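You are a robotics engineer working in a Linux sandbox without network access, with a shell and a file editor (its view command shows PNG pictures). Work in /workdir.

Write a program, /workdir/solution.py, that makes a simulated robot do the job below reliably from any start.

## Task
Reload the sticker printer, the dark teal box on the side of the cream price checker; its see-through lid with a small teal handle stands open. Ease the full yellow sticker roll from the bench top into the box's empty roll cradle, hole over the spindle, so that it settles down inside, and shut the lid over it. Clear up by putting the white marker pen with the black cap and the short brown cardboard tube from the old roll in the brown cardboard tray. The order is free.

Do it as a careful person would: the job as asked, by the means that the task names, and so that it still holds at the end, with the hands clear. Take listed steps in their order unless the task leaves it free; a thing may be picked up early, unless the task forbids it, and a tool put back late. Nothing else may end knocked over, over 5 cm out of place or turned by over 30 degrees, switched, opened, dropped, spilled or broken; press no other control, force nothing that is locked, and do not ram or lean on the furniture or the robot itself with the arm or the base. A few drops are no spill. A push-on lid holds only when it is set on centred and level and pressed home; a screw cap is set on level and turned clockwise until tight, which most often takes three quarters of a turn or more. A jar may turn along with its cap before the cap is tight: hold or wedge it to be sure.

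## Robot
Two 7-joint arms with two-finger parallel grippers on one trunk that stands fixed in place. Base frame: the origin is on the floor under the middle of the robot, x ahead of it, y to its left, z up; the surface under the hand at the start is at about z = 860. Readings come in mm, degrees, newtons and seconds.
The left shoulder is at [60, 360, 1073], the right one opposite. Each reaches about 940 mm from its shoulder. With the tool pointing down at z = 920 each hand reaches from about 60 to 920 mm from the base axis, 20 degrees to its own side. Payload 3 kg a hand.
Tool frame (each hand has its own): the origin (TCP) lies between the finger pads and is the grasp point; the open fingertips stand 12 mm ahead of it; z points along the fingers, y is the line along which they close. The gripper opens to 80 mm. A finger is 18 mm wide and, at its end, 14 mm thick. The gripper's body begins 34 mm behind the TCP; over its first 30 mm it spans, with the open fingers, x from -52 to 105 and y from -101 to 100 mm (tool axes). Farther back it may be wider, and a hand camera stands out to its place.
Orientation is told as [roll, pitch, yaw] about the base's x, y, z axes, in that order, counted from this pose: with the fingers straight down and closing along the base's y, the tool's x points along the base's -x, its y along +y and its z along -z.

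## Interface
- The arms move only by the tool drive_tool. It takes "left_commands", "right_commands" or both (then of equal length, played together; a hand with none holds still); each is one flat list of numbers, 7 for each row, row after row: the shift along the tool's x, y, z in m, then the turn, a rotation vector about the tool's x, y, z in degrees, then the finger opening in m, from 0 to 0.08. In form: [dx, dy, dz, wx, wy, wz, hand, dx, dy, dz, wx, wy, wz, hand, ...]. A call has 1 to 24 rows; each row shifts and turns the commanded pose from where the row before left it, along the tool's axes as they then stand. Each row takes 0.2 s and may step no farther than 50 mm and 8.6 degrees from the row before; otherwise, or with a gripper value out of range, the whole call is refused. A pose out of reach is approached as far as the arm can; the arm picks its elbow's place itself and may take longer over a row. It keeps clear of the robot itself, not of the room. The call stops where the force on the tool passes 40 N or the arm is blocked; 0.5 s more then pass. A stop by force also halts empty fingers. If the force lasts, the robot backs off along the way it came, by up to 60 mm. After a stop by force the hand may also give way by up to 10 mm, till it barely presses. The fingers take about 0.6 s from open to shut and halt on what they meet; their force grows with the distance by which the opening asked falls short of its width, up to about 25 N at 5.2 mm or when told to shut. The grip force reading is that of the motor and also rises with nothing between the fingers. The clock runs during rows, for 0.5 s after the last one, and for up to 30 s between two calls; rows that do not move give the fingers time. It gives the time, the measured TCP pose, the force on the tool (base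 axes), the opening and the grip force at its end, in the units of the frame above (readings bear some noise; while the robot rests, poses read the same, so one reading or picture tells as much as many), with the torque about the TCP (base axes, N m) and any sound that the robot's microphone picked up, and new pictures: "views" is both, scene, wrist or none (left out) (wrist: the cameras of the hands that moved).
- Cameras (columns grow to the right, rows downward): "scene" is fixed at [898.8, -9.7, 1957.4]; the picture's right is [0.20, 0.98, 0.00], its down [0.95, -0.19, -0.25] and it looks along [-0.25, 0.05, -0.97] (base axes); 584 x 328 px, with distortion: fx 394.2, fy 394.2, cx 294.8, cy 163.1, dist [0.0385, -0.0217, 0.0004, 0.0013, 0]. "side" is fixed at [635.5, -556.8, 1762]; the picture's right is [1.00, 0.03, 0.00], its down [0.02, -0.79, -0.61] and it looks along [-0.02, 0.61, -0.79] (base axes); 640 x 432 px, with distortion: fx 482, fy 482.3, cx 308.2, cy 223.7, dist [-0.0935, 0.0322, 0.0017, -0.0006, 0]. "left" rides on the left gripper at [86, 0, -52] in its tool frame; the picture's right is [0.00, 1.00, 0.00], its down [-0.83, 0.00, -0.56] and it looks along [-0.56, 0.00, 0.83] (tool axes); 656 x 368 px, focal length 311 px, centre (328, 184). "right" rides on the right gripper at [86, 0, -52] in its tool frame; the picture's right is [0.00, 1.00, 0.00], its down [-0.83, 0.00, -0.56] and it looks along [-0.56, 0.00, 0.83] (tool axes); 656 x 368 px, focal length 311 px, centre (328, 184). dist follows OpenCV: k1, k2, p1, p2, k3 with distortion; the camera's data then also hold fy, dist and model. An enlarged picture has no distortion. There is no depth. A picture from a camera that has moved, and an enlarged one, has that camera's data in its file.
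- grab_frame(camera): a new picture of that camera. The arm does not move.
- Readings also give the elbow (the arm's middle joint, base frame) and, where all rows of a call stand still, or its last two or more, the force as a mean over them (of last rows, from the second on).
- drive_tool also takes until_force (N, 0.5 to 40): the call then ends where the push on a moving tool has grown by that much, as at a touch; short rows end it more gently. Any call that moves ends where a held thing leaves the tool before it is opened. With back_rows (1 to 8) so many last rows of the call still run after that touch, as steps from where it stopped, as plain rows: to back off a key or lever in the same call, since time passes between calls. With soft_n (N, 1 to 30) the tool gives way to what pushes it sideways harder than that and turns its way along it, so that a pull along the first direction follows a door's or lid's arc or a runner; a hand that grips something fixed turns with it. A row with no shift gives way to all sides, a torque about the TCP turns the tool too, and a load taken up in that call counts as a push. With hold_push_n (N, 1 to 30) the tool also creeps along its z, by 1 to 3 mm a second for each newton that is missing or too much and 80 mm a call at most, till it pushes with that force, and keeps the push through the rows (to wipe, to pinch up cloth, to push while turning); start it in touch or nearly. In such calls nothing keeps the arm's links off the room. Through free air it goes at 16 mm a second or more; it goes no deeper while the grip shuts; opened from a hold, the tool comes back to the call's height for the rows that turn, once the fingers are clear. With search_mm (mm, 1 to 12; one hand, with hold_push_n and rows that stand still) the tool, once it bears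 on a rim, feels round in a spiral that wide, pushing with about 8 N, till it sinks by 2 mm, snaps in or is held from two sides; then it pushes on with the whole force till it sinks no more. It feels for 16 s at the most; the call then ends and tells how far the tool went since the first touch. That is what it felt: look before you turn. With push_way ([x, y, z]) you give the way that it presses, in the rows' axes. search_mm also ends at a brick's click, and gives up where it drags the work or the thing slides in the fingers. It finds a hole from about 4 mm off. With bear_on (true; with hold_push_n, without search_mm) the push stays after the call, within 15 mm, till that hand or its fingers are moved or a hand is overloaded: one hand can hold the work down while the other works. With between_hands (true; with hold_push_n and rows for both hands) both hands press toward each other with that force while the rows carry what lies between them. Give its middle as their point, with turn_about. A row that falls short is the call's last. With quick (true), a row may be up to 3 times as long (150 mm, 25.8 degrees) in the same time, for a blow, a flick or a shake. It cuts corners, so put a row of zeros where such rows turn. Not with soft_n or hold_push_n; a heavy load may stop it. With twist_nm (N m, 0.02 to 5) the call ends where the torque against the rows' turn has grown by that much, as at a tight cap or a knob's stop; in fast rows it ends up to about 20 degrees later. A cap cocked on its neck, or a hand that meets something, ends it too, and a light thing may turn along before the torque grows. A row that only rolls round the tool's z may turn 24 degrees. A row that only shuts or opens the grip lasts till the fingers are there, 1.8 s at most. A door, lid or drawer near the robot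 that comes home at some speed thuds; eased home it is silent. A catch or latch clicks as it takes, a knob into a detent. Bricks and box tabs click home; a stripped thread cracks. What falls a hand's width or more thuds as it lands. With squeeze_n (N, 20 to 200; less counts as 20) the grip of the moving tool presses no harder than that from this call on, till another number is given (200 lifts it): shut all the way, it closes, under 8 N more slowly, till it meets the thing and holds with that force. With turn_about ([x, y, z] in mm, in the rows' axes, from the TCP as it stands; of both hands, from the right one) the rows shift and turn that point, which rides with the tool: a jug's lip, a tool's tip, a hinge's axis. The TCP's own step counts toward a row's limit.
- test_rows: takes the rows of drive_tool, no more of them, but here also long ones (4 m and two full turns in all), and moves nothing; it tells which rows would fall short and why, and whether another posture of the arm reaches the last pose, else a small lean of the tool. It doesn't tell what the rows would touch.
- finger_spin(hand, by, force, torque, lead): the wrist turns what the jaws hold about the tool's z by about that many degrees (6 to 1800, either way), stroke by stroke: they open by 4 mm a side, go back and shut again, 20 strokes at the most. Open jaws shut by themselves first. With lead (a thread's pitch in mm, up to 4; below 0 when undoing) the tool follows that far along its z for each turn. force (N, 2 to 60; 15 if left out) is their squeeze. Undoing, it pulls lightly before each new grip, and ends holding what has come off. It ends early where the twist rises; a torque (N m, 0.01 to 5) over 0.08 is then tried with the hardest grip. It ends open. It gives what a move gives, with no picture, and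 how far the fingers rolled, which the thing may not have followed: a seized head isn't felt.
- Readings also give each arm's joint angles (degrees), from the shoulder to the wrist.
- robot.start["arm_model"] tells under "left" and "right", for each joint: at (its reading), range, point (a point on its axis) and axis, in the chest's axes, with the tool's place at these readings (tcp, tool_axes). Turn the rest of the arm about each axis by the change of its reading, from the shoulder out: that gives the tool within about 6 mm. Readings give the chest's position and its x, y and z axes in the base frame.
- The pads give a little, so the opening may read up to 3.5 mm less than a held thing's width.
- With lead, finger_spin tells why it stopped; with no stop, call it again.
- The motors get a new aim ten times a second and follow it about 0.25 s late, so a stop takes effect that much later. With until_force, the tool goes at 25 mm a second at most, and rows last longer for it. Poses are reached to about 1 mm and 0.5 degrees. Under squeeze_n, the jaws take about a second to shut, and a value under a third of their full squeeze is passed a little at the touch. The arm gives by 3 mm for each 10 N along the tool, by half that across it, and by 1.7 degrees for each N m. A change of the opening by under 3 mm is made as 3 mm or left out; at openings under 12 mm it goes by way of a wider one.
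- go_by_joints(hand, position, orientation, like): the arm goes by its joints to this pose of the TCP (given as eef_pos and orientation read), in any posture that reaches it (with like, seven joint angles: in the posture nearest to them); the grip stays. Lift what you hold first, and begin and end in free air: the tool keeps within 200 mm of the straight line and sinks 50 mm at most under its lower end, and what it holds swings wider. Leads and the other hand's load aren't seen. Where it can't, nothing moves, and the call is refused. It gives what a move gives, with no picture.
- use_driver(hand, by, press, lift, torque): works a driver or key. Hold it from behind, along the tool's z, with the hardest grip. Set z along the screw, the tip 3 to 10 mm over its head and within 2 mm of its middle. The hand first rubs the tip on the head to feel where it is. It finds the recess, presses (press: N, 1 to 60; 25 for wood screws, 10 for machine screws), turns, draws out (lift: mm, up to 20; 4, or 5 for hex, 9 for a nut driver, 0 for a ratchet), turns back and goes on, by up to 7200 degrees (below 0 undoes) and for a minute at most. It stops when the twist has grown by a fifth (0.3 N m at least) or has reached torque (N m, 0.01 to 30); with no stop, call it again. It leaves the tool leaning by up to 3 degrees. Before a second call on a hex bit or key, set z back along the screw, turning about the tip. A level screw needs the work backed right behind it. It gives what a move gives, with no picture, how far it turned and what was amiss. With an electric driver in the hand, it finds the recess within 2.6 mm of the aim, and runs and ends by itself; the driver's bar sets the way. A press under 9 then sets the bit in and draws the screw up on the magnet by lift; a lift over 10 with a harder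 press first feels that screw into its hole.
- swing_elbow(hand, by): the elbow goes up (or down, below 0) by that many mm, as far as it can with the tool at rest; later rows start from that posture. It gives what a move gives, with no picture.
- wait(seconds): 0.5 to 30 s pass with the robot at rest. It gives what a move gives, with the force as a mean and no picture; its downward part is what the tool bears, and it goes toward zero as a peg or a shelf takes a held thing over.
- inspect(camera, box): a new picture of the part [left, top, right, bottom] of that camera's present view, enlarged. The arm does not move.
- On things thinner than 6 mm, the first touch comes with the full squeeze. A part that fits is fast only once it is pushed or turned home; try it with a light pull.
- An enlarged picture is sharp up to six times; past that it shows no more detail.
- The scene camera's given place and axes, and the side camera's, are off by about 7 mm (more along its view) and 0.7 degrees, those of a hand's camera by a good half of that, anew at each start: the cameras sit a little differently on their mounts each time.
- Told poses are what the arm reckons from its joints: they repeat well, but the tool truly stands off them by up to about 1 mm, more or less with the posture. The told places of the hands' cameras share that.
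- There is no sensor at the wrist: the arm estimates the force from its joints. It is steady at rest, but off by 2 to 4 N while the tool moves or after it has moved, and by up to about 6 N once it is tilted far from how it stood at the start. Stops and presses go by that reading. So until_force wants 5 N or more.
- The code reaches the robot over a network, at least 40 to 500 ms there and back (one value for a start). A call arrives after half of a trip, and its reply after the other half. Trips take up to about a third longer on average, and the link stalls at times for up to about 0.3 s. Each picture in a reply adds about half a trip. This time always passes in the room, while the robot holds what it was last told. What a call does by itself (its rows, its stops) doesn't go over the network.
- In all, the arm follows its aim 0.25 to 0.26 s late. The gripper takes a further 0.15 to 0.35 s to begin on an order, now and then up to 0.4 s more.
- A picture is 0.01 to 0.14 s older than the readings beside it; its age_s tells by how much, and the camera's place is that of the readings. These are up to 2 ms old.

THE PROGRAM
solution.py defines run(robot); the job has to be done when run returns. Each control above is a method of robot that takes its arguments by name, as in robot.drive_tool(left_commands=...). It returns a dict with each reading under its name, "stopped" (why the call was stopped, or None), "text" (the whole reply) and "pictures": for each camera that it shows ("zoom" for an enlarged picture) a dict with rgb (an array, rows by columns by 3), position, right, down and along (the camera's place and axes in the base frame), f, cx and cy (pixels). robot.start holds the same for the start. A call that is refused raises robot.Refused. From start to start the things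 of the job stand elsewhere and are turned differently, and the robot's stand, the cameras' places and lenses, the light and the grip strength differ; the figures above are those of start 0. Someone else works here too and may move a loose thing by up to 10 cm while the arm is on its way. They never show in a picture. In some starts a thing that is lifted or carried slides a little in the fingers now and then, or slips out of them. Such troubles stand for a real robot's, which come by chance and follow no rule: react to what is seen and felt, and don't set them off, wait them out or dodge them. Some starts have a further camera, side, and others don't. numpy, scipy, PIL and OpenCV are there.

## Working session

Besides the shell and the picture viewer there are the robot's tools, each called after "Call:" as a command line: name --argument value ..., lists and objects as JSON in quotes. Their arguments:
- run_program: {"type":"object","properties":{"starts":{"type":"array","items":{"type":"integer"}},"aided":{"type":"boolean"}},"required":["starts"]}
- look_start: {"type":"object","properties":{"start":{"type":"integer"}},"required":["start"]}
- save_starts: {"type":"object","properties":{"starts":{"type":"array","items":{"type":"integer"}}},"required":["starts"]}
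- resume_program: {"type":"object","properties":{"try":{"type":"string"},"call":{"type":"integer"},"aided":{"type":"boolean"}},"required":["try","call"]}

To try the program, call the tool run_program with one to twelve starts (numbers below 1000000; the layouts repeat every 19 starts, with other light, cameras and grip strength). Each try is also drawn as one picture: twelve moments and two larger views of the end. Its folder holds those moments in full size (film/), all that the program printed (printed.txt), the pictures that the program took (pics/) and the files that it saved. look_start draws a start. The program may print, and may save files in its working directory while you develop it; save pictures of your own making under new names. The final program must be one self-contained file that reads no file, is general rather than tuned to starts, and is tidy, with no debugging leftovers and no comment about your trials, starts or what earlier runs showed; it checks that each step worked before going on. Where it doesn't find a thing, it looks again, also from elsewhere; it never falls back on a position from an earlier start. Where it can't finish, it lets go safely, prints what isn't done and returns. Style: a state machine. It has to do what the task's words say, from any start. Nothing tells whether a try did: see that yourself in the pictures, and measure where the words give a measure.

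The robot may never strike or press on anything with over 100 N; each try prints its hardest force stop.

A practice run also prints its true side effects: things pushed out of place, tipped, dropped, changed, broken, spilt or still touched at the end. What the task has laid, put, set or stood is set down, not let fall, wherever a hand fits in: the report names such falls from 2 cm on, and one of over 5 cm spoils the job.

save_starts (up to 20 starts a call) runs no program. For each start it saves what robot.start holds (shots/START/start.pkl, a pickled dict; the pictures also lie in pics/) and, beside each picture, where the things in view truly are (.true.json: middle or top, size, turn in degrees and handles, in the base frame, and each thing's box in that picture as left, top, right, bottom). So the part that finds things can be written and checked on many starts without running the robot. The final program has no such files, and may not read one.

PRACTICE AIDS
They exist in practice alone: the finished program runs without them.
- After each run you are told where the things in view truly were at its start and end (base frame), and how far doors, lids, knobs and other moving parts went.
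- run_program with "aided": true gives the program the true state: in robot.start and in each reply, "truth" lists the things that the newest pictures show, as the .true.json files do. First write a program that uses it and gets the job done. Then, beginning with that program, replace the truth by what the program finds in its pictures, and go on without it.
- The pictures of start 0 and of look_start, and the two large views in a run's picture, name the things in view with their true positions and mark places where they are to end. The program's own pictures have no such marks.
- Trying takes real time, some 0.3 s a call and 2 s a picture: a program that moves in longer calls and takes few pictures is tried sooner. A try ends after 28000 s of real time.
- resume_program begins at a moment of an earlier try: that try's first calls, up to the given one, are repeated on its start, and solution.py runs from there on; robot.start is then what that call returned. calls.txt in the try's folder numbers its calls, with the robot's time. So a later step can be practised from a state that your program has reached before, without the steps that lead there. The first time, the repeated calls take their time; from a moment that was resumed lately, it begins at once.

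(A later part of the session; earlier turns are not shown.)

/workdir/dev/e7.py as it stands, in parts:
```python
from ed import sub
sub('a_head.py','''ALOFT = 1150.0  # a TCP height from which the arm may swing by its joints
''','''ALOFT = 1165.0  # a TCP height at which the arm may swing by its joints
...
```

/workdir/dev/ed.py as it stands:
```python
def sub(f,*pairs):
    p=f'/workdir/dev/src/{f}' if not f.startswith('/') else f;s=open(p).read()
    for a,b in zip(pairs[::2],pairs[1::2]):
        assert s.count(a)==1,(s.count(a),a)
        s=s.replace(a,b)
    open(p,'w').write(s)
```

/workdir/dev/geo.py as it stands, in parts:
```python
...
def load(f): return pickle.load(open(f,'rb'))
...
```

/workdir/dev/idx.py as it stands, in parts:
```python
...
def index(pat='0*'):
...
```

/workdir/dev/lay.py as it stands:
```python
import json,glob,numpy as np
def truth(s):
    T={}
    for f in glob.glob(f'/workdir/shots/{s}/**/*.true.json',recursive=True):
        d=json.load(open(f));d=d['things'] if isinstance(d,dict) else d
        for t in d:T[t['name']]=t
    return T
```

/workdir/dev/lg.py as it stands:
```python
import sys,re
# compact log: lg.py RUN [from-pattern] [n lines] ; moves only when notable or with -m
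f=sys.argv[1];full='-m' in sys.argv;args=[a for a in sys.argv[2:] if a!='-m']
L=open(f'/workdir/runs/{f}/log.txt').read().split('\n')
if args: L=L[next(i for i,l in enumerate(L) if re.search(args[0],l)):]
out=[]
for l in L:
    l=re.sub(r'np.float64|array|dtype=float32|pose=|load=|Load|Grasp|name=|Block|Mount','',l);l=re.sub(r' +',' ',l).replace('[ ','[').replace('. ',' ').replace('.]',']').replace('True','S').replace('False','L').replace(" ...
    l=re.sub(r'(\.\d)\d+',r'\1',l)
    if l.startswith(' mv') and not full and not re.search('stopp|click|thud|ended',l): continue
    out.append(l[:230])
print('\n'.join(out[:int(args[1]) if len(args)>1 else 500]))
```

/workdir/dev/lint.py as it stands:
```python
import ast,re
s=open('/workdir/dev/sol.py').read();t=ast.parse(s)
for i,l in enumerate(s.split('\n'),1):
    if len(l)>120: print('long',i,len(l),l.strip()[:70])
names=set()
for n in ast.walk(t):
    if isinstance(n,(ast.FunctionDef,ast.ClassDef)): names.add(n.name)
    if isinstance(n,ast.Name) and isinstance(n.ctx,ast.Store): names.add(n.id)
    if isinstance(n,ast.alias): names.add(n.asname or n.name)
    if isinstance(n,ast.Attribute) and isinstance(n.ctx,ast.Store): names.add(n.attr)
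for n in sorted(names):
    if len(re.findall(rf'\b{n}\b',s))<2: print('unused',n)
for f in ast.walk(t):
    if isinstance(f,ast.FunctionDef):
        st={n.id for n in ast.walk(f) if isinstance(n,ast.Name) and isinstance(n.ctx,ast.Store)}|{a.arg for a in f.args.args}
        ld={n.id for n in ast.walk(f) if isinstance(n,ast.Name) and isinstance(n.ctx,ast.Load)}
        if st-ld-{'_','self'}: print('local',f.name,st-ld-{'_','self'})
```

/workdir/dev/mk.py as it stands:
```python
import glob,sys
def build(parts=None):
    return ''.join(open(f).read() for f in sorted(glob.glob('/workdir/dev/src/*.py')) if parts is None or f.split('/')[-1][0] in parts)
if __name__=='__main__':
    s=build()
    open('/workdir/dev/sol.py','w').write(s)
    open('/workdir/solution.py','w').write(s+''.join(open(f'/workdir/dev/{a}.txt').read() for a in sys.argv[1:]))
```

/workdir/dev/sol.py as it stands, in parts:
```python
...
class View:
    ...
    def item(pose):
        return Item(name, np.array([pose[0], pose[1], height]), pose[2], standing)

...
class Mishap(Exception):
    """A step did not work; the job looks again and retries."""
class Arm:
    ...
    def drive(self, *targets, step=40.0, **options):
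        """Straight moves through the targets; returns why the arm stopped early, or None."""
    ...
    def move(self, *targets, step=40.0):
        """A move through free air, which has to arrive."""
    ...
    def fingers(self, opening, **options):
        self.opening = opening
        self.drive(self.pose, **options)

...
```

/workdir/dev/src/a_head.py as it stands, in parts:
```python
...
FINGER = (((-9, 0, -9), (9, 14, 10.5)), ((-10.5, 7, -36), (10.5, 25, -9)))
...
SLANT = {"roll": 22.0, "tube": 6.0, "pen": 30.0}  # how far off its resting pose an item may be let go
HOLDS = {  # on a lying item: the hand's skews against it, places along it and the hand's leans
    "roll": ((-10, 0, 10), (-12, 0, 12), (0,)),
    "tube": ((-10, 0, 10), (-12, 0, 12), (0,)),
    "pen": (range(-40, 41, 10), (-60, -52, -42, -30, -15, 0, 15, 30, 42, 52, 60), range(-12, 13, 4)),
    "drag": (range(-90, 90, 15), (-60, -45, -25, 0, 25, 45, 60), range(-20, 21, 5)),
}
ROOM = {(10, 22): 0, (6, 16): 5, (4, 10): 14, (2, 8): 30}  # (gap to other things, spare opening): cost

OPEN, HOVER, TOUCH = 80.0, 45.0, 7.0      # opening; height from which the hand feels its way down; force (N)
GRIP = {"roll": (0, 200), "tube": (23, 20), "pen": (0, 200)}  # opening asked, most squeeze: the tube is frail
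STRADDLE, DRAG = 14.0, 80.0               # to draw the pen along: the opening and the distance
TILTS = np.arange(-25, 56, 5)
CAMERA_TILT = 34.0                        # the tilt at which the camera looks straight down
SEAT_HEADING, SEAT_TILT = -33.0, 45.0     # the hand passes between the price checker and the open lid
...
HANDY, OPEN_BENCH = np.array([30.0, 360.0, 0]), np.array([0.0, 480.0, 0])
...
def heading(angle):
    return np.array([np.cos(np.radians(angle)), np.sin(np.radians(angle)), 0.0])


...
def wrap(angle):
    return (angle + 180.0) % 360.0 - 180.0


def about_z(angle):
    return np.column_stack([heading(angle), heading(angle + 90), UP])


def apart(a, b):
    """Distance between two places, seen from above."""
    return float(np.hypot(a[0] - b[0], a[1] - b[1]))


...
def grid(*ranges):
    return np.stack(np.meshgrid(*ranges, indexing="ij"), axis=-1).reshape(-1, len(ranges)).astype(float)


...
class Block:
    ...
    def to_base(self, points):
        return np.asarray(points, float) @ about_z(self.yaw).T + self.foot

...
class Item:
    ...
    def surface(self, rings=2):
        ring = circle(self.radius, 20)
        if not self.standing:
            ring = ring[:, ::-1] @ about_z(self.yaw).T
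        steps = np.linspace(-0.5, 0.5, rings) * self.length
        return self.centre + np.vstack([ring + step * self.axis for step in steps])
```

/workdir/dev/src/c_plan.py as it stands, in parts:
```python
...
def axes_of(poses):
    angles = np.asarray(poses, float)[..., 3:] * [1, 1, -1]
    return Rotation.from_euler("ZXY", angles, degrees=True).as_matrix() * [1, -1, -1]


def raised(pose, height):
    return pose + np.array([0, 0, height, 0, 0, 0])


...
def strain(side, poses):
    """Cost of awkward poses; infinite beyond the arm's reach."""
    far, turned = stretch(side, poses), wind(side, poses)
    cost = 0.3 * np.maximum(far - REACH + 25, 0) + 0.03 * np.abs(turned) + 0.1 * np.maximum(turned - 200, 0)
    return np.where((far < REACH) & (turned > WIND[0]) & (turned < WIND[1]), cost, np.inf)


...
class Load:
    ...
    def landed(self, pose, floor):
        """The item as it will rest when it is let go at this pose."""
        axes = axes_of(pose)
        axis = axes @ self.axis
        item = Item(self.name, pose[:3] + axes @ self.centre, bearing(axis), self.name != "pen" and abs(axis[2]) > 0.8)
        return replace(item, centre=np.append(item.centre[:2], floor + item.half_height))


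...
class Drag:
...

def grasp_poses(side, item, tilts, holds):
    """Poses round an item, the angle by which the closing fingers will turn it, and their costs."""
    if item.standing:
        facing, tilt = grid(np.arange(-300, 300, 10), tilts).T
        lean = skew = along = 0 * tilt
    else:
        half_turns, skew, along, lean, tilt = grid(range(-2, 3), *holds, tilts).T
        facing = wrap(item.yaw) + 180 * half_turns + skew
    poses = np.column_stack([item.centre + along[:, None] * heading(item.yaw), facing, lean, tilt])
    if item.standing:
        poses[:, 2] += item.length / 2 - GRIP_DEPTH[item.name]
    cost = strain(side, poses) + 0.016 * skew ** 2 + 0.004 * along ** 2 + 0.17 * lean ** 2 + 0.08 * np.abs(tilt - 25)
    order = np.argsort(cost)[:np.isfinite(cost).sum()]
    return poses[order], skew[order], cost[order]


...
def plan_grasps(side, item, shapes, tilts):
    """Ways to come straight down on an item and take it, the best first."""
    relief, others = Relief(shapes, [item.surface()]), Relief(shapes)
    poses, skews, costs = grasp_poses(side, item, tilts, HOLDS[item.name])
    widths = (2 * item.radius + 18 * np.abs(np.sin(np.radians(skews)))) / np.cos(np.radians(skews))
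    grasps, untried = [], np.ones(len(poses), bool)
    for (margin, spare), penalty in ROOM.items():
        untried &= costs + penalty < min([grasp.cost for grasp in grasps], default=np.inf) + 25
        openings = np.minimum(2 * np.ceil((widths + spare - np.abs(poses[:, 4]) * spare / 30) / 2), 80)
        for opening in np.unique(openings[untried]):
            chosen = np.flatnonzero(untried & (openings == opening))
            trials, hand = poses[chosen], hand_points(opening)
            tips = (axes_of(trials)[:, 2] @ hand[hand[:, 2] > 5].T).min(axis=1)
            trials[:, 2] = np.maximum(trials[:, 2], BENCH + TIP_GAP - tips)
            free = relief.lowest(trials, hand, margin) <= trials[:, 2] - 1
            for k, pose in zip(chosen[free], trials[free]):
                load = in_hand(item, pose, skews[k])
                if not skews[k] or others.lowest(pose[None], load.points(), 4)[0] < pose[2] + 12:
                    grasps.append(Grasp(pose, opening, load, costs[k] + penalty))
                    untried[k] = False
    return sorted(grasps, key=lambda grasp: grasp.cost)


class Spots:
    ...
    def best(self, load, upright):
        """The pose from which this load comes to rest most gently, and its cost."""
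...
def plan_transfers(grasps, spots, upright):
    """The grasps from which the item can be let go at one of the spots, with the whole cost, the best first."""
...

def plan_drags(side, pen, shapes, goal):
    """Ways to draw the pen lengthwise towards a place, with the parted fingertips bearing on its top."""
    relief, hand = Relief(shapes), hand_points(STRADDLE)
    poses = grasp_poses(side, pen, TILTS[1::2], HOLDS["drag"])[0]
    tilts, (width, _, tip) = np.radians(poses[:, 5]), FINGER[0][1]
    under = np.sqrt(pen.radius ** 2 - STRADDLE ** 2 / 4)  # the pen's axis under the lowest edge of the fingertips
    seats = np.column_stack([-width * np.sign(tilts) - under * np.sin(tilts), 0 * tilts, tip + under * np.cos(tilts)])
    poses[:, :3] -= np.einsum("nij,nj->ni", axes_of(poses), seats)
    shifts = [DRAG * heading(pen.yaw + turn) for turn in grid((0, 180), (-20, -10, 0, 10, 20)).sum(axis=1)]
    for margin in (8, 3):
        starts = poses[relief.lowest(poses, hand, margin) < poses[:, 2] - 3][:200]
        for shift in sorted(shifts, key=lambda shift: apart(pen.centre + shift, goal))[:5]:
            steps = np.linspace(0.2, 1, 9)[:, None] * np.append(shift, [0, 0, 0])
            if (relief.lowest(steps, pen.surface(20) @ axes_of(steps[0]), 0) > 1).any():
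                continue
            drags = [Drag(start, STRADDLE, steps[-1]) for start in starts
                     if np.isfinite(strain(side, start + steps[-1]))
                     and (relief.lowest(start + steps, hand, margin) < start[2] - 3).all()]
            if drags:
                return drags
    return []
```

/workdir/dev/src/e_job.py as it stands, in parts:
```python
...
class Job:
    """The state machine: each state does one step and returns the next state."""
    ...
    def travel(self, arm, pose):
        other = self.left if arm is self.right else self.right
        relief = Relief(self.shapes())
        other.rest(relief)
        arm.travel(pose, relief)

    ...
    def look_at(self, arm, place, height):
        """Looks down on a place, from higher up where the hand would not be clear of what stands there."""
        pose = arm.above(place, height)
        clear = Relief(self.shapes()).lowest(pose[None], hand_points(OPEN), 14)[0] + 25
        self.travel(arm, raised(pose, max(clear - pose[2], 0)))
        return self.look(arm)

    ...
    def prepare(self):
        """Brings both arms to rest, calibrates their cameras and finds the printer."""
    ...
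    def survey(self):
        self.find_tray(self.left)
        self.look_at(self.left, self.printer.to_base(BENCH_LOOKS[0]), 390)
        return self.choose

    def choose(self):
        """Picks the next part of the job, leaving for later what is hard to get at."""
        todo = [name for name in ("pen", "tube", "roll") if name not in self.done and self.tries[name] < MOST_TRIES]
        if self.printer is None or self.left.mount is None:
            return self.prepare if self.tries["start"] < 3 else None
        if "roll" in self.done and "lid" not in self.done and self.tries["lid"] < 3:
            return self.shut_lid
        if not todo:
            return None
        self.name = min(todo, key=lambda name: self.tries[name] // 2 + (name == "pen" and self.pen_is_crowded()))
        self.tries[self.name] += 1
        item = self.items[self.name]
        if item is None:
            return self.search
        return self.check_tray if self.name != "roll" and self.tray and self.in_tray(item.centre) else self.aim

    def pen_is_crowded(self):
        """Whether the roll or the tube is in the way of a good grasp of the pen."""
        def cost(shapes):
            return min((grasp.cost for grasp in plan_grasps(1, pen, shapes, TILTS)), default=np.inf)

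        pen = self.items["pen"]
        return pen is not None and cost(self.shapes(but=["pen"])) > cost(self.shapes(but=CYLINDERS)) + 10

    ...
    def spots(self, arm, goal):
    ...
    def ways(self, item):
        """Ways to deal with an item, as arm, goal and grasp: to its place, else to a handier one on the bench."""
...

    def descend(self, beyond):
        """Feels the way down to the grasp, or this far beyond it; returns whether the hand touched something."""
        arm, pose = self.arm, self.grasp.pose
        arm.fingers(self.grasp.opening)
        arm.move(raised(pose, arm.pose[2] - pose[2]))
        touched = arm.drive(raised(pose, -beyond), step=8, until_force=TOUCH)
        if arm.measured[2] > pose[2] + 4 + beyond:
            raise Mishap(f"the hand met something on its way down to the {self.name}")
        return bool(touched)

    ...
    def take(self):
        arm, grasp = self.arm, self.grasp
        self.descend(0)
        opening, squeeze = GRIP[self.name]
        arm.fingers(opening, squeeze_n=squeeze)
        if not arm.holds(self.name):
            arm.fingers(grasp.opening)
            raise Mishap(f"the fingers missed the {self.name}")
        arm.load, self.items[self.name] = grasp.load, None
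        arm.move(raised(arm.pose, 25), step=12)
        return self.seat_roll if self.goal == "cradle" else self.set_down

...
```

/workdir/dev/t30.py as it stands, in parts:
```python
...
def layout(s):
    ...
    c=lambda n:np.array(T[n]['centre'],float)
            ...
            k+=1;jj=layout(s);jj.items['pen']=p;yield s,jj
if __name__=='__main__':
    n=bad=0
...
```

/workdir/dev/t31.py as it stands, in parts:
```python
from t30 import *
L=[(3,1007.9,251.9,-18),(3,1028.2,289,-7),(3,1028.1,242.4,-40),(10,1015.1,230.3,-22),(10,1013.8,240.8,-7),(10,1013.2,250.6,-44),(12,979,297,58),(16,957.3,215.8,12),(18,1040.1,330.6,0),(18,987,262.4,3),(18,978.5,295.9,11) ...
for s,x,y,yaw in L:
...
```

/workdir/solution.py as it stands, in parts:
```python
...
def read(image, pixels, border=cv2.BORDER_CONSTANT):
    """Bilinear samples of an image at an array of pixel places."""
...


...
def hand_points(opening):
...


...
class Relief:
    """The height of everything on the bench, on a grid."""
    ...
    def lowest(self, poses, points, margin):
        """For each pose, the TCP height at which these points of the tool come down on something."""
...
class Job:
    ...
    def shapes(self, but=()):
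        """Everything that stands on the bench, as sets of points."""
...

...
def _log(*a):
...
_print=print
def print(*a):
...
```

```bash
cd /workdir/dev && cat > exp1.txt <<'E'

# ---- experiment: ways to drag
def trial(j,mode,lean,tilt,skew,along,depth,sign):
    arm=j.left
    for _ in range(2):
        c=j.items['pen'].centre;j.look_at(arm,c,250)
        if j.items['pen'] is None: j.look_at(arm,c,390)
        elif apart(j.items['pen'].centre,c)<15:break
    pen=j.items['pen'];yaw=wrap(2*pen.yaw)/2
    if j.last is not None:
        _print(j.last[0],'moved',((pen.centre-j.last[1].centre)@about_z(j.last[2]))[:2].round(),'turn',round(wrap(pen.yaw-j.last[1].yaw)))
    if mode is None:return
    op={'V':14,'flat':0,'pinch':26}[mode]
    under={'V':5.66,'flat':9,'pinch':depth}[mode]
    pose=np.append(pen.centre+along*heading(yaw),[yaw+skew,lean,tilt]);t=np.radians(tilt)
    pose[:3]-=axes_of(pose)@np.array([-9*np.sign(t)-under*np.sin(t),0,10.5+under*np.cos(t)])
    j.travel(arm,raised(pose,30));arm.fingers(op)
    if mode=='pinch':
        s=arm.drive(pose,step=8,until_force=7);arm.fingers(0,squeeze_n=20);info=f'gap {arm.gap} dz {arm.measured[2]-pose[2]:.1f}'
    else:
        s=arm.drive(raised(pose,-5),step=8,until_force=7);info=f'touch {bool(s)} {arm.measured[2]-pose[2]:.1f}';arm.drive(raised(arm.pose,-depth))
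    sign=-1 if pen.centre[0]>700 else 1
    sh=np.append(sign*60*heading(yaw),[0,0,0]);s=arm.drive(arm.pose+sh,step=8,until_force=20)
    info+=f' end gap {arm.gap} dz {arm.measured[2]-pose[2]:.1f} {"STOP" if s else ""} want {sign*60}'
    if mode=='pinch':arm.fingers(30)
    arm.drive(raised(arm.pose,45),step=15);arm.fingers(OPEN)
    j.items['pen']=replace(pen,centre=pen.centre+sh[:3]/2)
    j.last=(f'{mode} l{lean} t{tilt} s{skew} a{along} d{depth}: {info}',pen,yaw)
def run(robot):
    j=Job(robot);j.prepare();j.survey();j.last=None
    for T in TRIALS: 
        try: trial(j,*T,0)
        except Mishap as e:_print('mishap',e)
    trial(j,None,*[0]*6)
TRIALS=[('V',-20,30,0,-40,3),('V',0,30,0,-40,3),('flat',0,30,0,-40,3),('flat',-20,30,0,-40,3),('flat',0,0,0,-40,3),
 ('pinch',-20,30,0,-55,3),('pinch',-20,30,0,-55,1.5),('pinch',-20,40,15,-55,3),('pinch',0,10,0,-40,4),('pinch',-20,30,0,-55,5),('pinch',-15,45,-15,-55,2),('pinch',0,0,30,0,3)]
E
python3 mk.py dbg exp1
```

```text
(no output)
```

Call:
run_program --starts '[4]' --aided true

```text
start 4: the program crashed; ended at 220 s after 140 calls; force stops 1, the hardest at 40 N; side effects: roll core on the floor; marker on the floor; delivery tray was pushed out of place; picture: runs/021_start4/film.png
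truly, at the start (base frame, mm): sticker roll middle [616.0, 147.0, 882.0], turned 6.0 degrees; sticker roll bay top [667.0, -224.0, 905.0], turned 180.0 degrees; sticker roll lid middle [667.0, -288.0, 1013.0], turned to 105.0 degrees (shut 0.0, open 105.0); marker pen middle [829.0, 302.0, 869.0], turned 9.0 degrees; cardboard delivery tray middle [900.0, 150.0, 887.0], turned 180.0 degrees; empty roll core middle [631.0, 253.0, 882.0], turned 13.0 degrees; print button middle [737.0, -217.0, 1011.0], slid to -0.0 (shut 0.0, open 3.0); battery pack middle [604.0, -220.0, 897.0], turned 180.0 degrees; green tea price tag middle [650.0, -542.0, 1105.0], turned 180.0 degrees; power button middle [793.0, -217.0, 1011.0], slid to -0.0 (shut 0.0, open 3.0); green tea bottle middle [491.0, -606.0, 1203.0], turned -166.0 degrees; bottle cap middle [491.0, -606.0, 1272.0], turned -166.0 degrees; green tea bottle middle [555.0, -612.0, 1203.0], turned 165.0 degrees; bottle cap middle [555.0, -612.0, 1272.0], turned 165.0 degrees; green tea bottle middle [619.0, -609.0, 1203.0], turned -172.0 degrees; bottle cap middle [619.0, -609.0, 1272.0], turned -172.0 degrees
truly, at the end (base frame, mm): sticker roll middle [588.0, 138.0, 882.0], turned 9.0 degrees; sticker roll bay top [667.0, -224.0, 905.0], turned 180.0 degrees; sticker roll lid middle [667.0, -288.0, 1013.0], turned to 105.0 degrees (shut 0.0, open 105.0); marker pen middle [712.0, 974.0, 9.0], turned -81.0 degrees; cardboard delivery tray middle [552.0, 234.0, 887.0], turned -162.0 degrees; empty roll core middle [-118.0, 274.0, 22.0], turned 36.0 degrees; print button middle [737.0, -217.0, 1011.0], slid to -0.0 (shut 0.0, open 3.0); power button middle [793.0, -217.0, 1011.0], slid to -0.0 (shut 0.0, open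 3.0); battery pack middle [604.0, -220.0, 897.0], turned 180.0 degrees; green tea price tag middle [650.0, -542.0, 1105.0], turned 180.0 degrees; sponge middle [610.0, 10.0, 876.0]; green tea bottle middle [491.0, -606.0, 1203.0], turned -166.0 degrees; bottle cap middle [491.0, -606.0, 1272.0], turned -166.0 degrees; green tea bottle middle [555.0, -612.0, 1203.0], turned 165.0 degrees; bottle cap middle [555.0, -612.0, 1272.0], turned 165.0 degrees; green tea bottle middle [619.0, -609.0, 1203.0], turned -172.0 degrees
truly, parts that move: sticker roll lid turns from 0 (shut) to 105 (open) degrees: 105 at the start, 105 to 105 on the way, 105 at the end; print button slides from 0 (shut) to 3 (open) mm: -0 at the start, -0 to -0 on the way, -0 at the end; power button slides from 0 (shut) to 3 (open) mm: -0 at the start, -0 to -0 on the way, -0 at the end; kitchen scale tare button slides from 0 (shut) to 2 (open) mm: -0 at the start, -0 to -0 on the way, -0 at the end; spares drawer slides from 0 (shut) to 330 (open) mm: 0 at the start, 0 to 0 on the way, -0 at the end; stationery drawer slides from 0 (shut) to 330 (open) mm: 0 at the start, 0 to 0 on the way, 0 at the end
V l-20 t30 s0 a-40 d3: touch False -4.5 end gap 13.9 dz -5.7  want -60 moved [ 38. -58.] turn -3
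V l0 t30 s0 a-40 d3: touch True 4.5 end gap 13.6 dz 3.3  want -60 moved [-1.  4.] turn -9
flat l0 t30 s0 a-40 d3: touch True 30.0 end gap 2.2 dz 29.9  want -60 moved [-2. 54.] turn 2
flat l-20 t30 s0 a-40 d3: touch True 0.1 end gap 0.0 dz -3.0  want -60 moved [-36. -15.] turn 0
flat l0 t0 s0 a-40 d3: touch True 30.3 end gap 2.2 dz 29.9  want -60 moved [-2. 20.] turn 4
pinch l-20 t30 s0 a-55 d3: gap 3.1 dz 14.4 end gap 3.1 dz 13.6  want -60 moved [ 3. 14.] turn -10
pinch l-20 t30 s0 a-55 d1.5: gap 15.8 dz -0.7 end gap 15.8 dz 0.1  want -60 moved [-60.   0.] turn -1
pinch l-20 t40 s15 a-55 d3: gap 2.8 dz 32.3 end gap 2.5 dz 32.8  want -60 moved [0. 0.] turn 0
pinch l0 t10 s0 a-40 d4: gap 13.9 dz 0.7 end gap 13.9 dz 0.6  want -60 moved [-61.   0.] turn 0
Traceback (most recent call last):
  File "solution.py", line 1589, in run
    try: trial(j,*T,0)
         ~~~~~^^^^^^^^
  File "solution.py", line 1563, in trial
    c=j.items['pen'].centre;j.look_at(arm,c,250)
      ^^^^^^^^^^^^^^^^^^^^^
AttributeError: 'NoneType' object has no attribute 'centre'
```

```bash
cd /workdir/dev
python3 - <<'E'
s=open('exp1.txt').read()
s=s.replace("    j.travel(arm,raised(pose,30));","""    sign=-1 if pen.centre[0]>725 else 1
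    sh=np.append(sign*60*heading(yaw),[0,0,0])
    if (Relief(j.shapes(but=['pen'])).lowest(np.array([pose,pose+sh/2,pose+sh]),hand_points(30),6)>pose[2]-1).any():
        _print('skip',mode,lean,tilt,skew);j.last=None;return
    j.travel(arm,raised(pose,30));""")
s=s.replace("    sign=-1 if pen.centre[0]>700 else 1\n    sh=np.append(sign*60*heading(yaw),[0,0,0]);s=","    s=")
s=s[:s.index('TRIALS=[')]+"""TRIALS=[('pinch',-20,30,0,-50,3),('pinch',-15,40,15,-50,3),('pinch',-20,30,0,-55,5),('pinch',-15,45,-15,-55,2),('pinch',0,0,30,0,3),('pinch',-16,20,30,-45,3),('pinch',0,0,0,-45,5),('pinch',-16,40,0,-55,4),('pinch',-10,20,-30,-45,4),('pinch',-20,20,0,-55,2),('flat',0,0,0,-40,3),('flat',0,10,80,-40,3)]
"""
open('exp1.txt','w').write(s)
E
python3 mk.py dbg exp1 && python3 -m py_compile ../solution.py && echo ok
```

```text
ok
```

Call:
run_program --starts '[26]' --aided true

```text
start 26: the program ran to its end; ended at 229 s after 139 calls; force stops 0; side effects: none; picture: runs/022_start26/film.png
truly, at the start (base frame, mm): sticker roll middle [586.0, 146.0, 882.0], turned 10.0 degrees; sticker roll bay top [667.0, -224.0, 905.0], turned 180.0 degrees; sticker roll lid middle [667.0, -288.0, 1013.0], turned to 105.0 degrees (shut 0.0, open 105.0); marker pen middle [755.0, 277.0, 869.0], turned -6.0 degrees; cardboard delivery tray middle [900.0, 150.0, 887.0], turned 180.0 degrees; empty roll core middle [518.0, 217.0, 882.0], turned -150.0 degrees; print button middle [737.0, -217.0, 1011.0], slid to -0.0 (shut 0.0, open 3.0); battery pack middle [604.0, -220.0, 897.0], turned 180.0 degrees; power button middle [793.0, -217.0, 1011.0], slid to -0.0 (shut 0.0, open 3.0); green tea price tag middle [650.0, -542.0, 1105.0], turned 180.0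 degrees; green tea bottle middle [491.0, -606.0, 1203.0], turned -166.0 degrees; bottle cap middle [491.0, -606.0, 1272.0], turned -166.0 degrees; green tea bottle middle [555.0, -612.0, 1203.0], turned 165.0 degrees; bottle cap middle [555.0, -612.0, 1272.0], turned 165.0 degrees; green tea bottle middle [619.0, -609.0, 1203.0], turned -172.0 degrees; green tea bottle middle [330.0, -607.0, 1203.0], turned -164.0 degrees
truly, at the end (base frame, mm): sticker roll middle [586.0, 146.0, 882.0], turned 10.0 degrees; sticker roll bay top [667.0, -224.0, 905.0], turned 180.0 degrees; sticker roll lid middle [667.0, -288.0, 1013.0], turned to 105.0 degrees (shut 0.0, open 105.0); marker pen middle [727.0, 263.0, 869.0], turned -21.0 degrees; cardboard delivery tray middle [900.0, 148.0, 887.0], turned -179.0 degrees; empty roll core middle [518.0, 217.0, 882.0], turned -150.0 degrees; print button middle [737.0, -217.0, 1011.0], slid to -0.0 (shut 0.0, open 3.0); spares drawer middle [757.0, 218.0, 734.0], slid to 0.0 (shut 0.0, open 330.0); sponge middle [610.0, 10.0, 876.0]; power button middle [793.0, -217.0, 1011.0], slid to -0.0 (shut 0.0, open 3.0); battery pack middle [604.0, -220.0, 897.0], turned 180.0 degrees; delivery card middle [900.0, 20.0, 860.0], turned -174.0 degrees; green tea price tag middle [650.0, -542.0, 1105.0], turned 180.0 degrees; green tea bottle middle [491.0, -606.0, 1203.0], turned -166.0 degrees; bottle cap middle [491.0, -606.0, 1272.0], turned -166.0 degrees; green tea bottle middle [555.0, -612.0, 1203.0], turned 165.0 degrees
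truly, parts that move: sticker roll lid turns from 0 (shut) to 105 (open) degrees: 105 at the start, 105 to 105 on the way, 105 at the end; print button slides from 0 (shut) to 3 (open) mm: -0 at the start, -0 to -0 on the way, -0 at the end; power button slides from 0 (shut) to 3 (open) mm: -0 at the start, -0 to -0 on the way, -0 at the end; kitchen scale tare button slides from 0 (shut) to 2 (open) mm: -0 at the start, -0 to -0 on the way, -0 at the end; spares drawer slides from 0 (shut) to 330 (open) mm: 0 at the start, 0 to 0 on the way, 0 at the end
pinch l-20 t30 s0 a-50 d3: gap 15.7 dz -0.6 end gap 15.7 dz -0.6  want -60 moved [-60.   0.] turn -1
pinch l-15 t40 s15 a-50 d3: gap 0.0 dz 5.8 end gap 0.0 dz 6.3  want 60 moved [24. -1.] turn 3
pinch l-20 t30 s0 a-55 d5: gap 14.3 dz -0.6 end gap 14.3 dz -0.7  want 60 moved [61. -0.] turn 0
pinch l-15 t45 s-15 a-55 d2: gap 15.8 dz -0.2 end gap 15.2 dz 0.4  want -60 moved [-61. -12.] turn -12
skip pinch 0 0 30
pinch l-16 t20 s30 a-45 d3: gap 0.0 dz 6.5 end gap 0.0 dz 6.5  want 60 moved [35.  1.] turn 6
pinch l0 t0 s0 a-45 d5: gap 14.8 dz -1.1 end gap 14.7 dz -1.0  want -60 moved [-59.   0.] turn 0
pinch l-16 t40 s0 a-55 d4: gap 0.6 dz -0.1 end gap 0.6 dz -0.1  want 60 moved [83. 11.] turn 0
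pinch l-10 t20 s-30 a-45 d4: gap 0.0 dz 6.0 end gap 0.0 dz 5.9  want -60 moved [-47. -14.] turn -11
skip pinch -20 20 0
flat l0 t0 s0 a-40 d3: touch True 1.4 end gap 0.0 dz 1.2  want -60 moved [-55.  -1.] turn 0
flat l0 t10 s80 a-40 d3: touch True 0.5 end gap 0.1 dz 1.0  want 60 moved [51.  2.] turn 0
```

```bash
cd /workdir/dev && python3 - <<'E'
from ed import sub
s=open('src/c_plan.py').read()
s=s[:s.index('def plan_drags')]+'''def plan_drags(side, pen, shapes, goal):
    """Ways to draw the pen lengthwise towards a place, with fingertips that only just get down to it."""
    relief, (width, _, tip) = Relief(shapes), FINGER[0][1]
    shifts = [DRAG * heading(pen.yaw + turn) for turn in grid((0, 180), (-20, -10, 0, 10, 20)).sum(axis=1)]
    shifts.sort(key=lambda shift: apart(pen.centre + shift, goal))
    for margin, (opening, above, holds) in itertools.product((8, 3), DRAG_HOLDS):
        poses, hand = grasp_poses(side, pen, holds[-1], holds[:-1])[0], hand_points(opening)
        tilts = np.radians(poses[:, 5])
        seats = np.column_stack([-width * np.sign(tilts) - above * np.sin(tilts), 0 * tilts, tip + above * np.cos(tilts)])
        poses[:, :3] -= np.einsum("nij,nj->ni", axes_of(poses), seats)
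        poses = poses[relief.lowest(poses, hand, margin) < poses[:, 2] - 1][:200]
        for shift in shifts[:5]:
            steps = np.linspace(0.2, 1, 9)[:, None] * np.append(shift, [0, 0, 0])
            if (relief.lowest(steps, pen.surface(20) @ axes_of(steps[0]), 0) > 1).any():
                continue
            drags = [Drag(pose, opening, steps[-1]) for pose in poses
                     if np.isfinite(strain(side, pose + steps[-1]))
                     and (relief.lowest(pose + steps, hand, margin) < pose[2] - 1).all()]
            if drags:
                return drags
    return []
'''
s=s.replace('def grasp_poses(side, item, tilts, holds):','def grasp_poses(side, item, holds, tilts):').replace('grasp_poses(side, item, tilts, HOLDS[item.name])','grasp_poses(side, item, HOLDS[item.name], tilts)')
s=s.replace('for margin, (opening, above, holds) in','for margin, (opening, above, holds, tilts) in').replace('grasp_poses(side, pen, holds[-1], holds[:-1])[0]','grasp_poses(side, pen, holds, tilts)[0]')
s=s.replace('''        tilts = np.radians(poses[:, 5])
        seats = np.column_stack([-width * np.sign(tilts) - above * np.sin(tilts), 0 * tilts, tip + above * np.cos(tilts)])
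''','''        tilt = np.radians(poses[:, 5])
        seats = np.column_stack([-width * np.sign(tilt) - above * np.sin(tilt), 0 * tilt, tip + above * np.cos(tilt)])
''')
open('src/c_plan.py','w').write(s)
sub('a_head.py','''STRADDLE, DRAG = 14.0, 80.0               # to draw the pen along: the opening and the distance
TILTS = np.arange(-25, 56, 5)
''','','''    "drag": (range(-90, 90, 15), (-60, -45, -25, 0, 25, 45, 60), range(-20, 21, 5)),
}
''','''}
DRAG = 80.0     # how far the pen is drawn out of a tight place at a time
DRAG_HOLDS = (  # opening, fingertips above the pen's axis, holds and tilts: a shallow pinch, or bearing on its top
    (30.0, 2.5, ((-10, 0, 10), (-56, -45, -25, 0, 25, 45, 56), range(-20, 21, 4)), TILTS),
    (0.0, 6.0, (range(-90, 90, 15), (-50, -25, 0, 25, 50), (0,)), (-10, 0, 10)),
)
''','HOLDS = {  # on','TILTS = np.arange(-25, 56, 5)\nHOLDS = {  # on')
s=open('src/e_job.py').read()
a=s.index('    def descend(self');b=s.index('        opening, squeeze = GRIP')
s=s[:a]+'''    def descend(self, slack):
        """Feels the way down to the grasp; returns whether the hand touched something."""
        arm, pose = self.arm, self.grasp.pose
        arm.fingers(self.grasp.opening)
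        arm.move(raised(pose, arm.pose[2] - pose[2]))
        touched = arm.drive(pose, step=8, until_force=TOUCH)
        if arm.measured[2] > pose[2] + slack:
            raise Mishap(f"the hand met something on its way down to the {self.name}")
        return bool(touched)

    def drag(self):
        """Draws the pen out of a place where the fingers can't get round it."""
        arm, pen = self.arm, self.items["pen"]
        if self.descend(8):
            arm.drive(raised(arm.pose, -3))
        arm.fingers(0, squeeze_n=20)
        start = arm.pose
        arm.drive(start + self.grasp.shift, step=8, until_force=20)
        self.items["pen"] = replace(pen, centre=pen.centre + (arm.pose - start)[:3] * [1, 1, 0])
        arm.fingers(self.grasp.opening)
        arm.move(raised(arm.pose, HOVER), step=15)
        arm.opening = OPEN
        return self.choose

    def take(self):
        arm, grasp = self.arm, self.grasp
        self.descend(4)
'''+s[b:]
open('src/e_job.py','w').write(s)
E
sed -i 's/(0,900,236,0),(0,782,150,90),(0,775,150,80),(0,900,64,0)/(0,900,249,0),(0,769,150,90),(0,900,51,0),(1,940,249,0)/' t31.py; python3 t31.py | cut -c1-170
```

```text
3 1007.9 251.9 -18: drag [956. 275. 884.  -8. -20.  40.] [-79.  11.] grasp 41 [872. 282. 880. -18. -12.  15.] 0.8s
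3 1028.2 289 -7: NONE 0.4s
3 1028.1 242.4 -40: NONE 0.3s
10 1015.1 230.3 -22: NONE 0.3s
10 1013.8 240.8 -7: drag [958. 253. 884.   3. -20.  40.] [-80.  -4.] grasp 26 [874. 244. 878. -17.  -4.  50.] 0.7s
10 1013.2 250.6 -44: NONE 0.3s
12 979 297 58: NONE 0.3s
16 957.3 215.8 12: drag [935. 216. 884.   2. -20.  30.] [-79.  11.] grasp 32 [878. 227. 880.   2. -12.  15.] 1.5s
18 1040.1 330.6 0: NONE 0.3s
18 987 262.4 3: drag [944. 265. 884.  -7. -20.  35.] [-79.  10.] grasp 45 [878. 271. 880.  -7. -12.  15.] 1.2s
18 978.5 295.9 11: grasp 82 [920. 284. 881.  31. -12.  20.] 0.2s
18 1000.1 295.2 -1: grasp 84 [940. 296. 882. -21. -12.  35.] 0.2s
1 882.6 256.9 7: grasp 21 [823. 250. 875.  -3.   0.  25.] 0.9s
18 971.3 257.3 -17: grasp 81 [914. 275. 881.   3. -12.  20.] 0.3s
0 900 249 0: drag [850. 249. 886.  75.   0.   0.] [-80.   0.] grasp 11 [768. 249. 875.   0.   0.  25.] 2.2s
0 769 150 90: drag [769. 150. 886. -15.   0.   0.] [-27.  75.] grasp 9 [742. 240. 874. 100.   0. -10.] 3.4s
0 900 51 0: NONE 0.8s
1 940 249 0: NONE 0.8s
0 700 -108 0: drag [ 675. -108.  886.   90.    0.    0.] [-75.  27.] grasp 13 [573. -81. 875. -10.   0.  25.] 6.3s
```

```bash
cd /workdir/dev && sed -i 's|self.tries\[name\] // 2 + (name == "pen"|self.tries[name] // 4 + (name == "pen"|' src/e_job.py && cat > t33.py <<'E'
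"first way for the pen in each layout"
from t30 import *
class A:
    def __init__(s,n):s.name=n;s.side=1 if n=='left' else -1
def prep(j): j.left,j.right,j.relaid=A('left'),A('right'),None;return j
def margin(j,G):
    R=Relief(j.shapes(but=['pen']))
    return max([m for m in(0,2,4,6,8,10) if R.lowest(G.pose[None],hand_points(G.opening),m)[0]<=G.pose[2]-1],default=-1)
def solve(j):
    out=[]
    if j.pen_is_crowded():
        out.append('crowded');j.name='tube';sp=j.spots(j.left,'tray');p=plan_transfers(plan_grasps(1,j.items['tube'],j.shapes(but=['tube']),TILTS),sp,True)
        j.items['tube']=p[0][1].load.landed(sp.best(p[0][1].load,True)[0],863) if p else None;j.name='pen'
        if j.pen_is_crowded():j.items['roll']=None
    for rep in range(5):
        pen=j.items['pen'];w=next(j.ways(pen),None)
        if w is None: return out+['NONE']
        arm,goal,G=w
        if goal=='drag': out.append(f'drag m{margin(j,G)}');j.items['pen']=replace(pen,centre=pen.centre+G.shift[:3]);continue
        sp=j.spots(arm,goal);rel,c=sp.best(G.load,False);fall=(rel[:3]+axes_of(rel)@G.load.centre)[2]-sp.floor-9
        out.append(f'{arm.name[0]} {goal} c{G.cost:.0f} m{margin(j,G)} fall {fall:.0f}')
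        if goal=='tray':return out
        j.items['pen']=G.load.landed(rel,sp.floor);j.relaid=j.items['pen'].centre
    return out+['LOOP']
if __name__=='__main__':
    for s in range(19):
        t0=time.time();print(s,*solve(prep(layout(s))),f'{time.time()-t0:.0f}s',flush=True)
E
python3 t33.py; python3 lg.py 010_start16 "STATE plan pen" 14 -m | cut -c1-200
```

```text
0 l tray c7 m10 fall 13 4s
1 l tray c10 m10 fall 14 5s
2 l tray c6 m10 fall 13 9s
3 l tray c38 m10 fall 6 2s
4 l tray c12 m10 fall 12 6s
5 l tray c11 m6 fall 13 5s
6 l tray c10 m10 fall 15 6s
7 l tray c1 m10 fall 13 8s
8 l tray c14 m10 fall 13 5s
9 l tray c17 m10 fall 9 4s
10 l tray c12 m10 fall 12 1s
11 l tray c18 m10 fall 17 5s
12 l tray c33 m10 fall 13 2s
13 l tray c6 m10 fall 12 5s
14 l tray c24 m10 fall 9 3s
15 l tray c9 m10 fall 13 6s
16 l tray c23 m6 fall 12 3s
17 l tray c16 m10 fall 12 5s
18 l tray c35 m6 fall 6 2s
STATE plan pen
 plan left tray (([813.3, 224.6, 879.7, -12.2, -8 , 40 ]), opening=(30.0), (pen, centre=([33 , -0 , 41.6]), axis=([0.8, -0 , 0.6])), cost=(27.9))
STATE approach pen
 mv l t 135.4 [813.3 224.6 950 -12.2 -8 40 ] err [0.1 -0.8 0.9 -0.2 -0 -0 ] gap 79.9 F [1.5, 0.3, -0.4] E 348 J [-3, 36, 16, 103, 13, 3, -196] 
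 mv l t 136.6 [813.3 224.6 924.7 -12.2 -8 40 ] err [0.5 -0.8 1.1 -0.2 -0 -0 ] gap 79.9 F [0.7, 0.8, -1.4] E 359 J [-5, 39, 18, 103, 5, 0, -190] 
 pic 15 l [813.8 223.8 925.8 -12.4 -8 40 ]
 know {roll: None, tube: ([877.3, 79.3, 885.0], 0, S), pen: ([863.5, 212.8, 869.0], 348, L)} tray (([899.3, 101.3]), 0.0) sp [610.7 -39.9]
STATE take pen
 mv l t 138.6 [812.7 223.7 920.7 -12.2 -8 40 ] err [0.3 -0.5 2.7 -0.3 -0.2 0.1] gap 52.3 F [1.3, -0.1, 3.1] E 360 J [-6, 39, 18, 103, 4, 0, -190] 
 mv l t 139.7 [812.7 223.7 920.7 -12.2 -8 40 ] err [-0 0.1 1.6 0.1 0 0.2] gap 32.4 F [-0.1, 1.3, 4.7] E 358 J [-5, 39, 17, 103, 4, -1, -189] 
 mv l t 141.1 [812.7 223.7 920.7 -12.2 -8 40 ] err [0.4 1.2 0.4 0.1 0.3 0.2] gap 29.3 F [-0.2, 1.3, 7.0] E 358 J [-5, 40, 17, 103, 4, -1, -189] 
 mv l t 142.3 [812.7 223.7 879.7 -12.2 -8 40 ] err [0.6 1.6 37.5 0.1 0.3 0.3] gap 29.5 F [-0.1, 1.6, -0.1] E 358 J [-5, 40, 17, 103, 4, -1, -188] stopped in row 2 (left hand): the force on the tool ch
!! take: the hand met something on its way down to the pen
STATE recover pen
```

```bash
cd /workdir/dev && cat > inj2.txt <<'E'

# ---- practice only: drag the pen once before taking it
_ways=Job.ways;_D=[]
def ways(self,item):
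    if item.name=='pen' and not _D:
        for d in plan_drags(1,item,self.shapes(but=['pen']),self.printer.to_base(OPEN_BENCH))[:8]: yield self.left,'drag',d
    yield from _ways(self,item)
Job.ways=ways
_ch=Job.choose
def choose(self):
    return None if 'pen' in self.done else _ch(self)
Job.choose=choose
_dr=Job.drag
def drag(self):
    r=_dr(self);_log('  expect',self.items['pen'])
    if apart(self.items['pen'].centre,self.tray.foot)>150 and self.items['pen'].centre[0]<self.tray.foot[0]-20:_D.append(1)
    return r
Job.drag=drag
E
python3 mk.py dbg inj2; python3 lint.py
```

```text
(no output)
```

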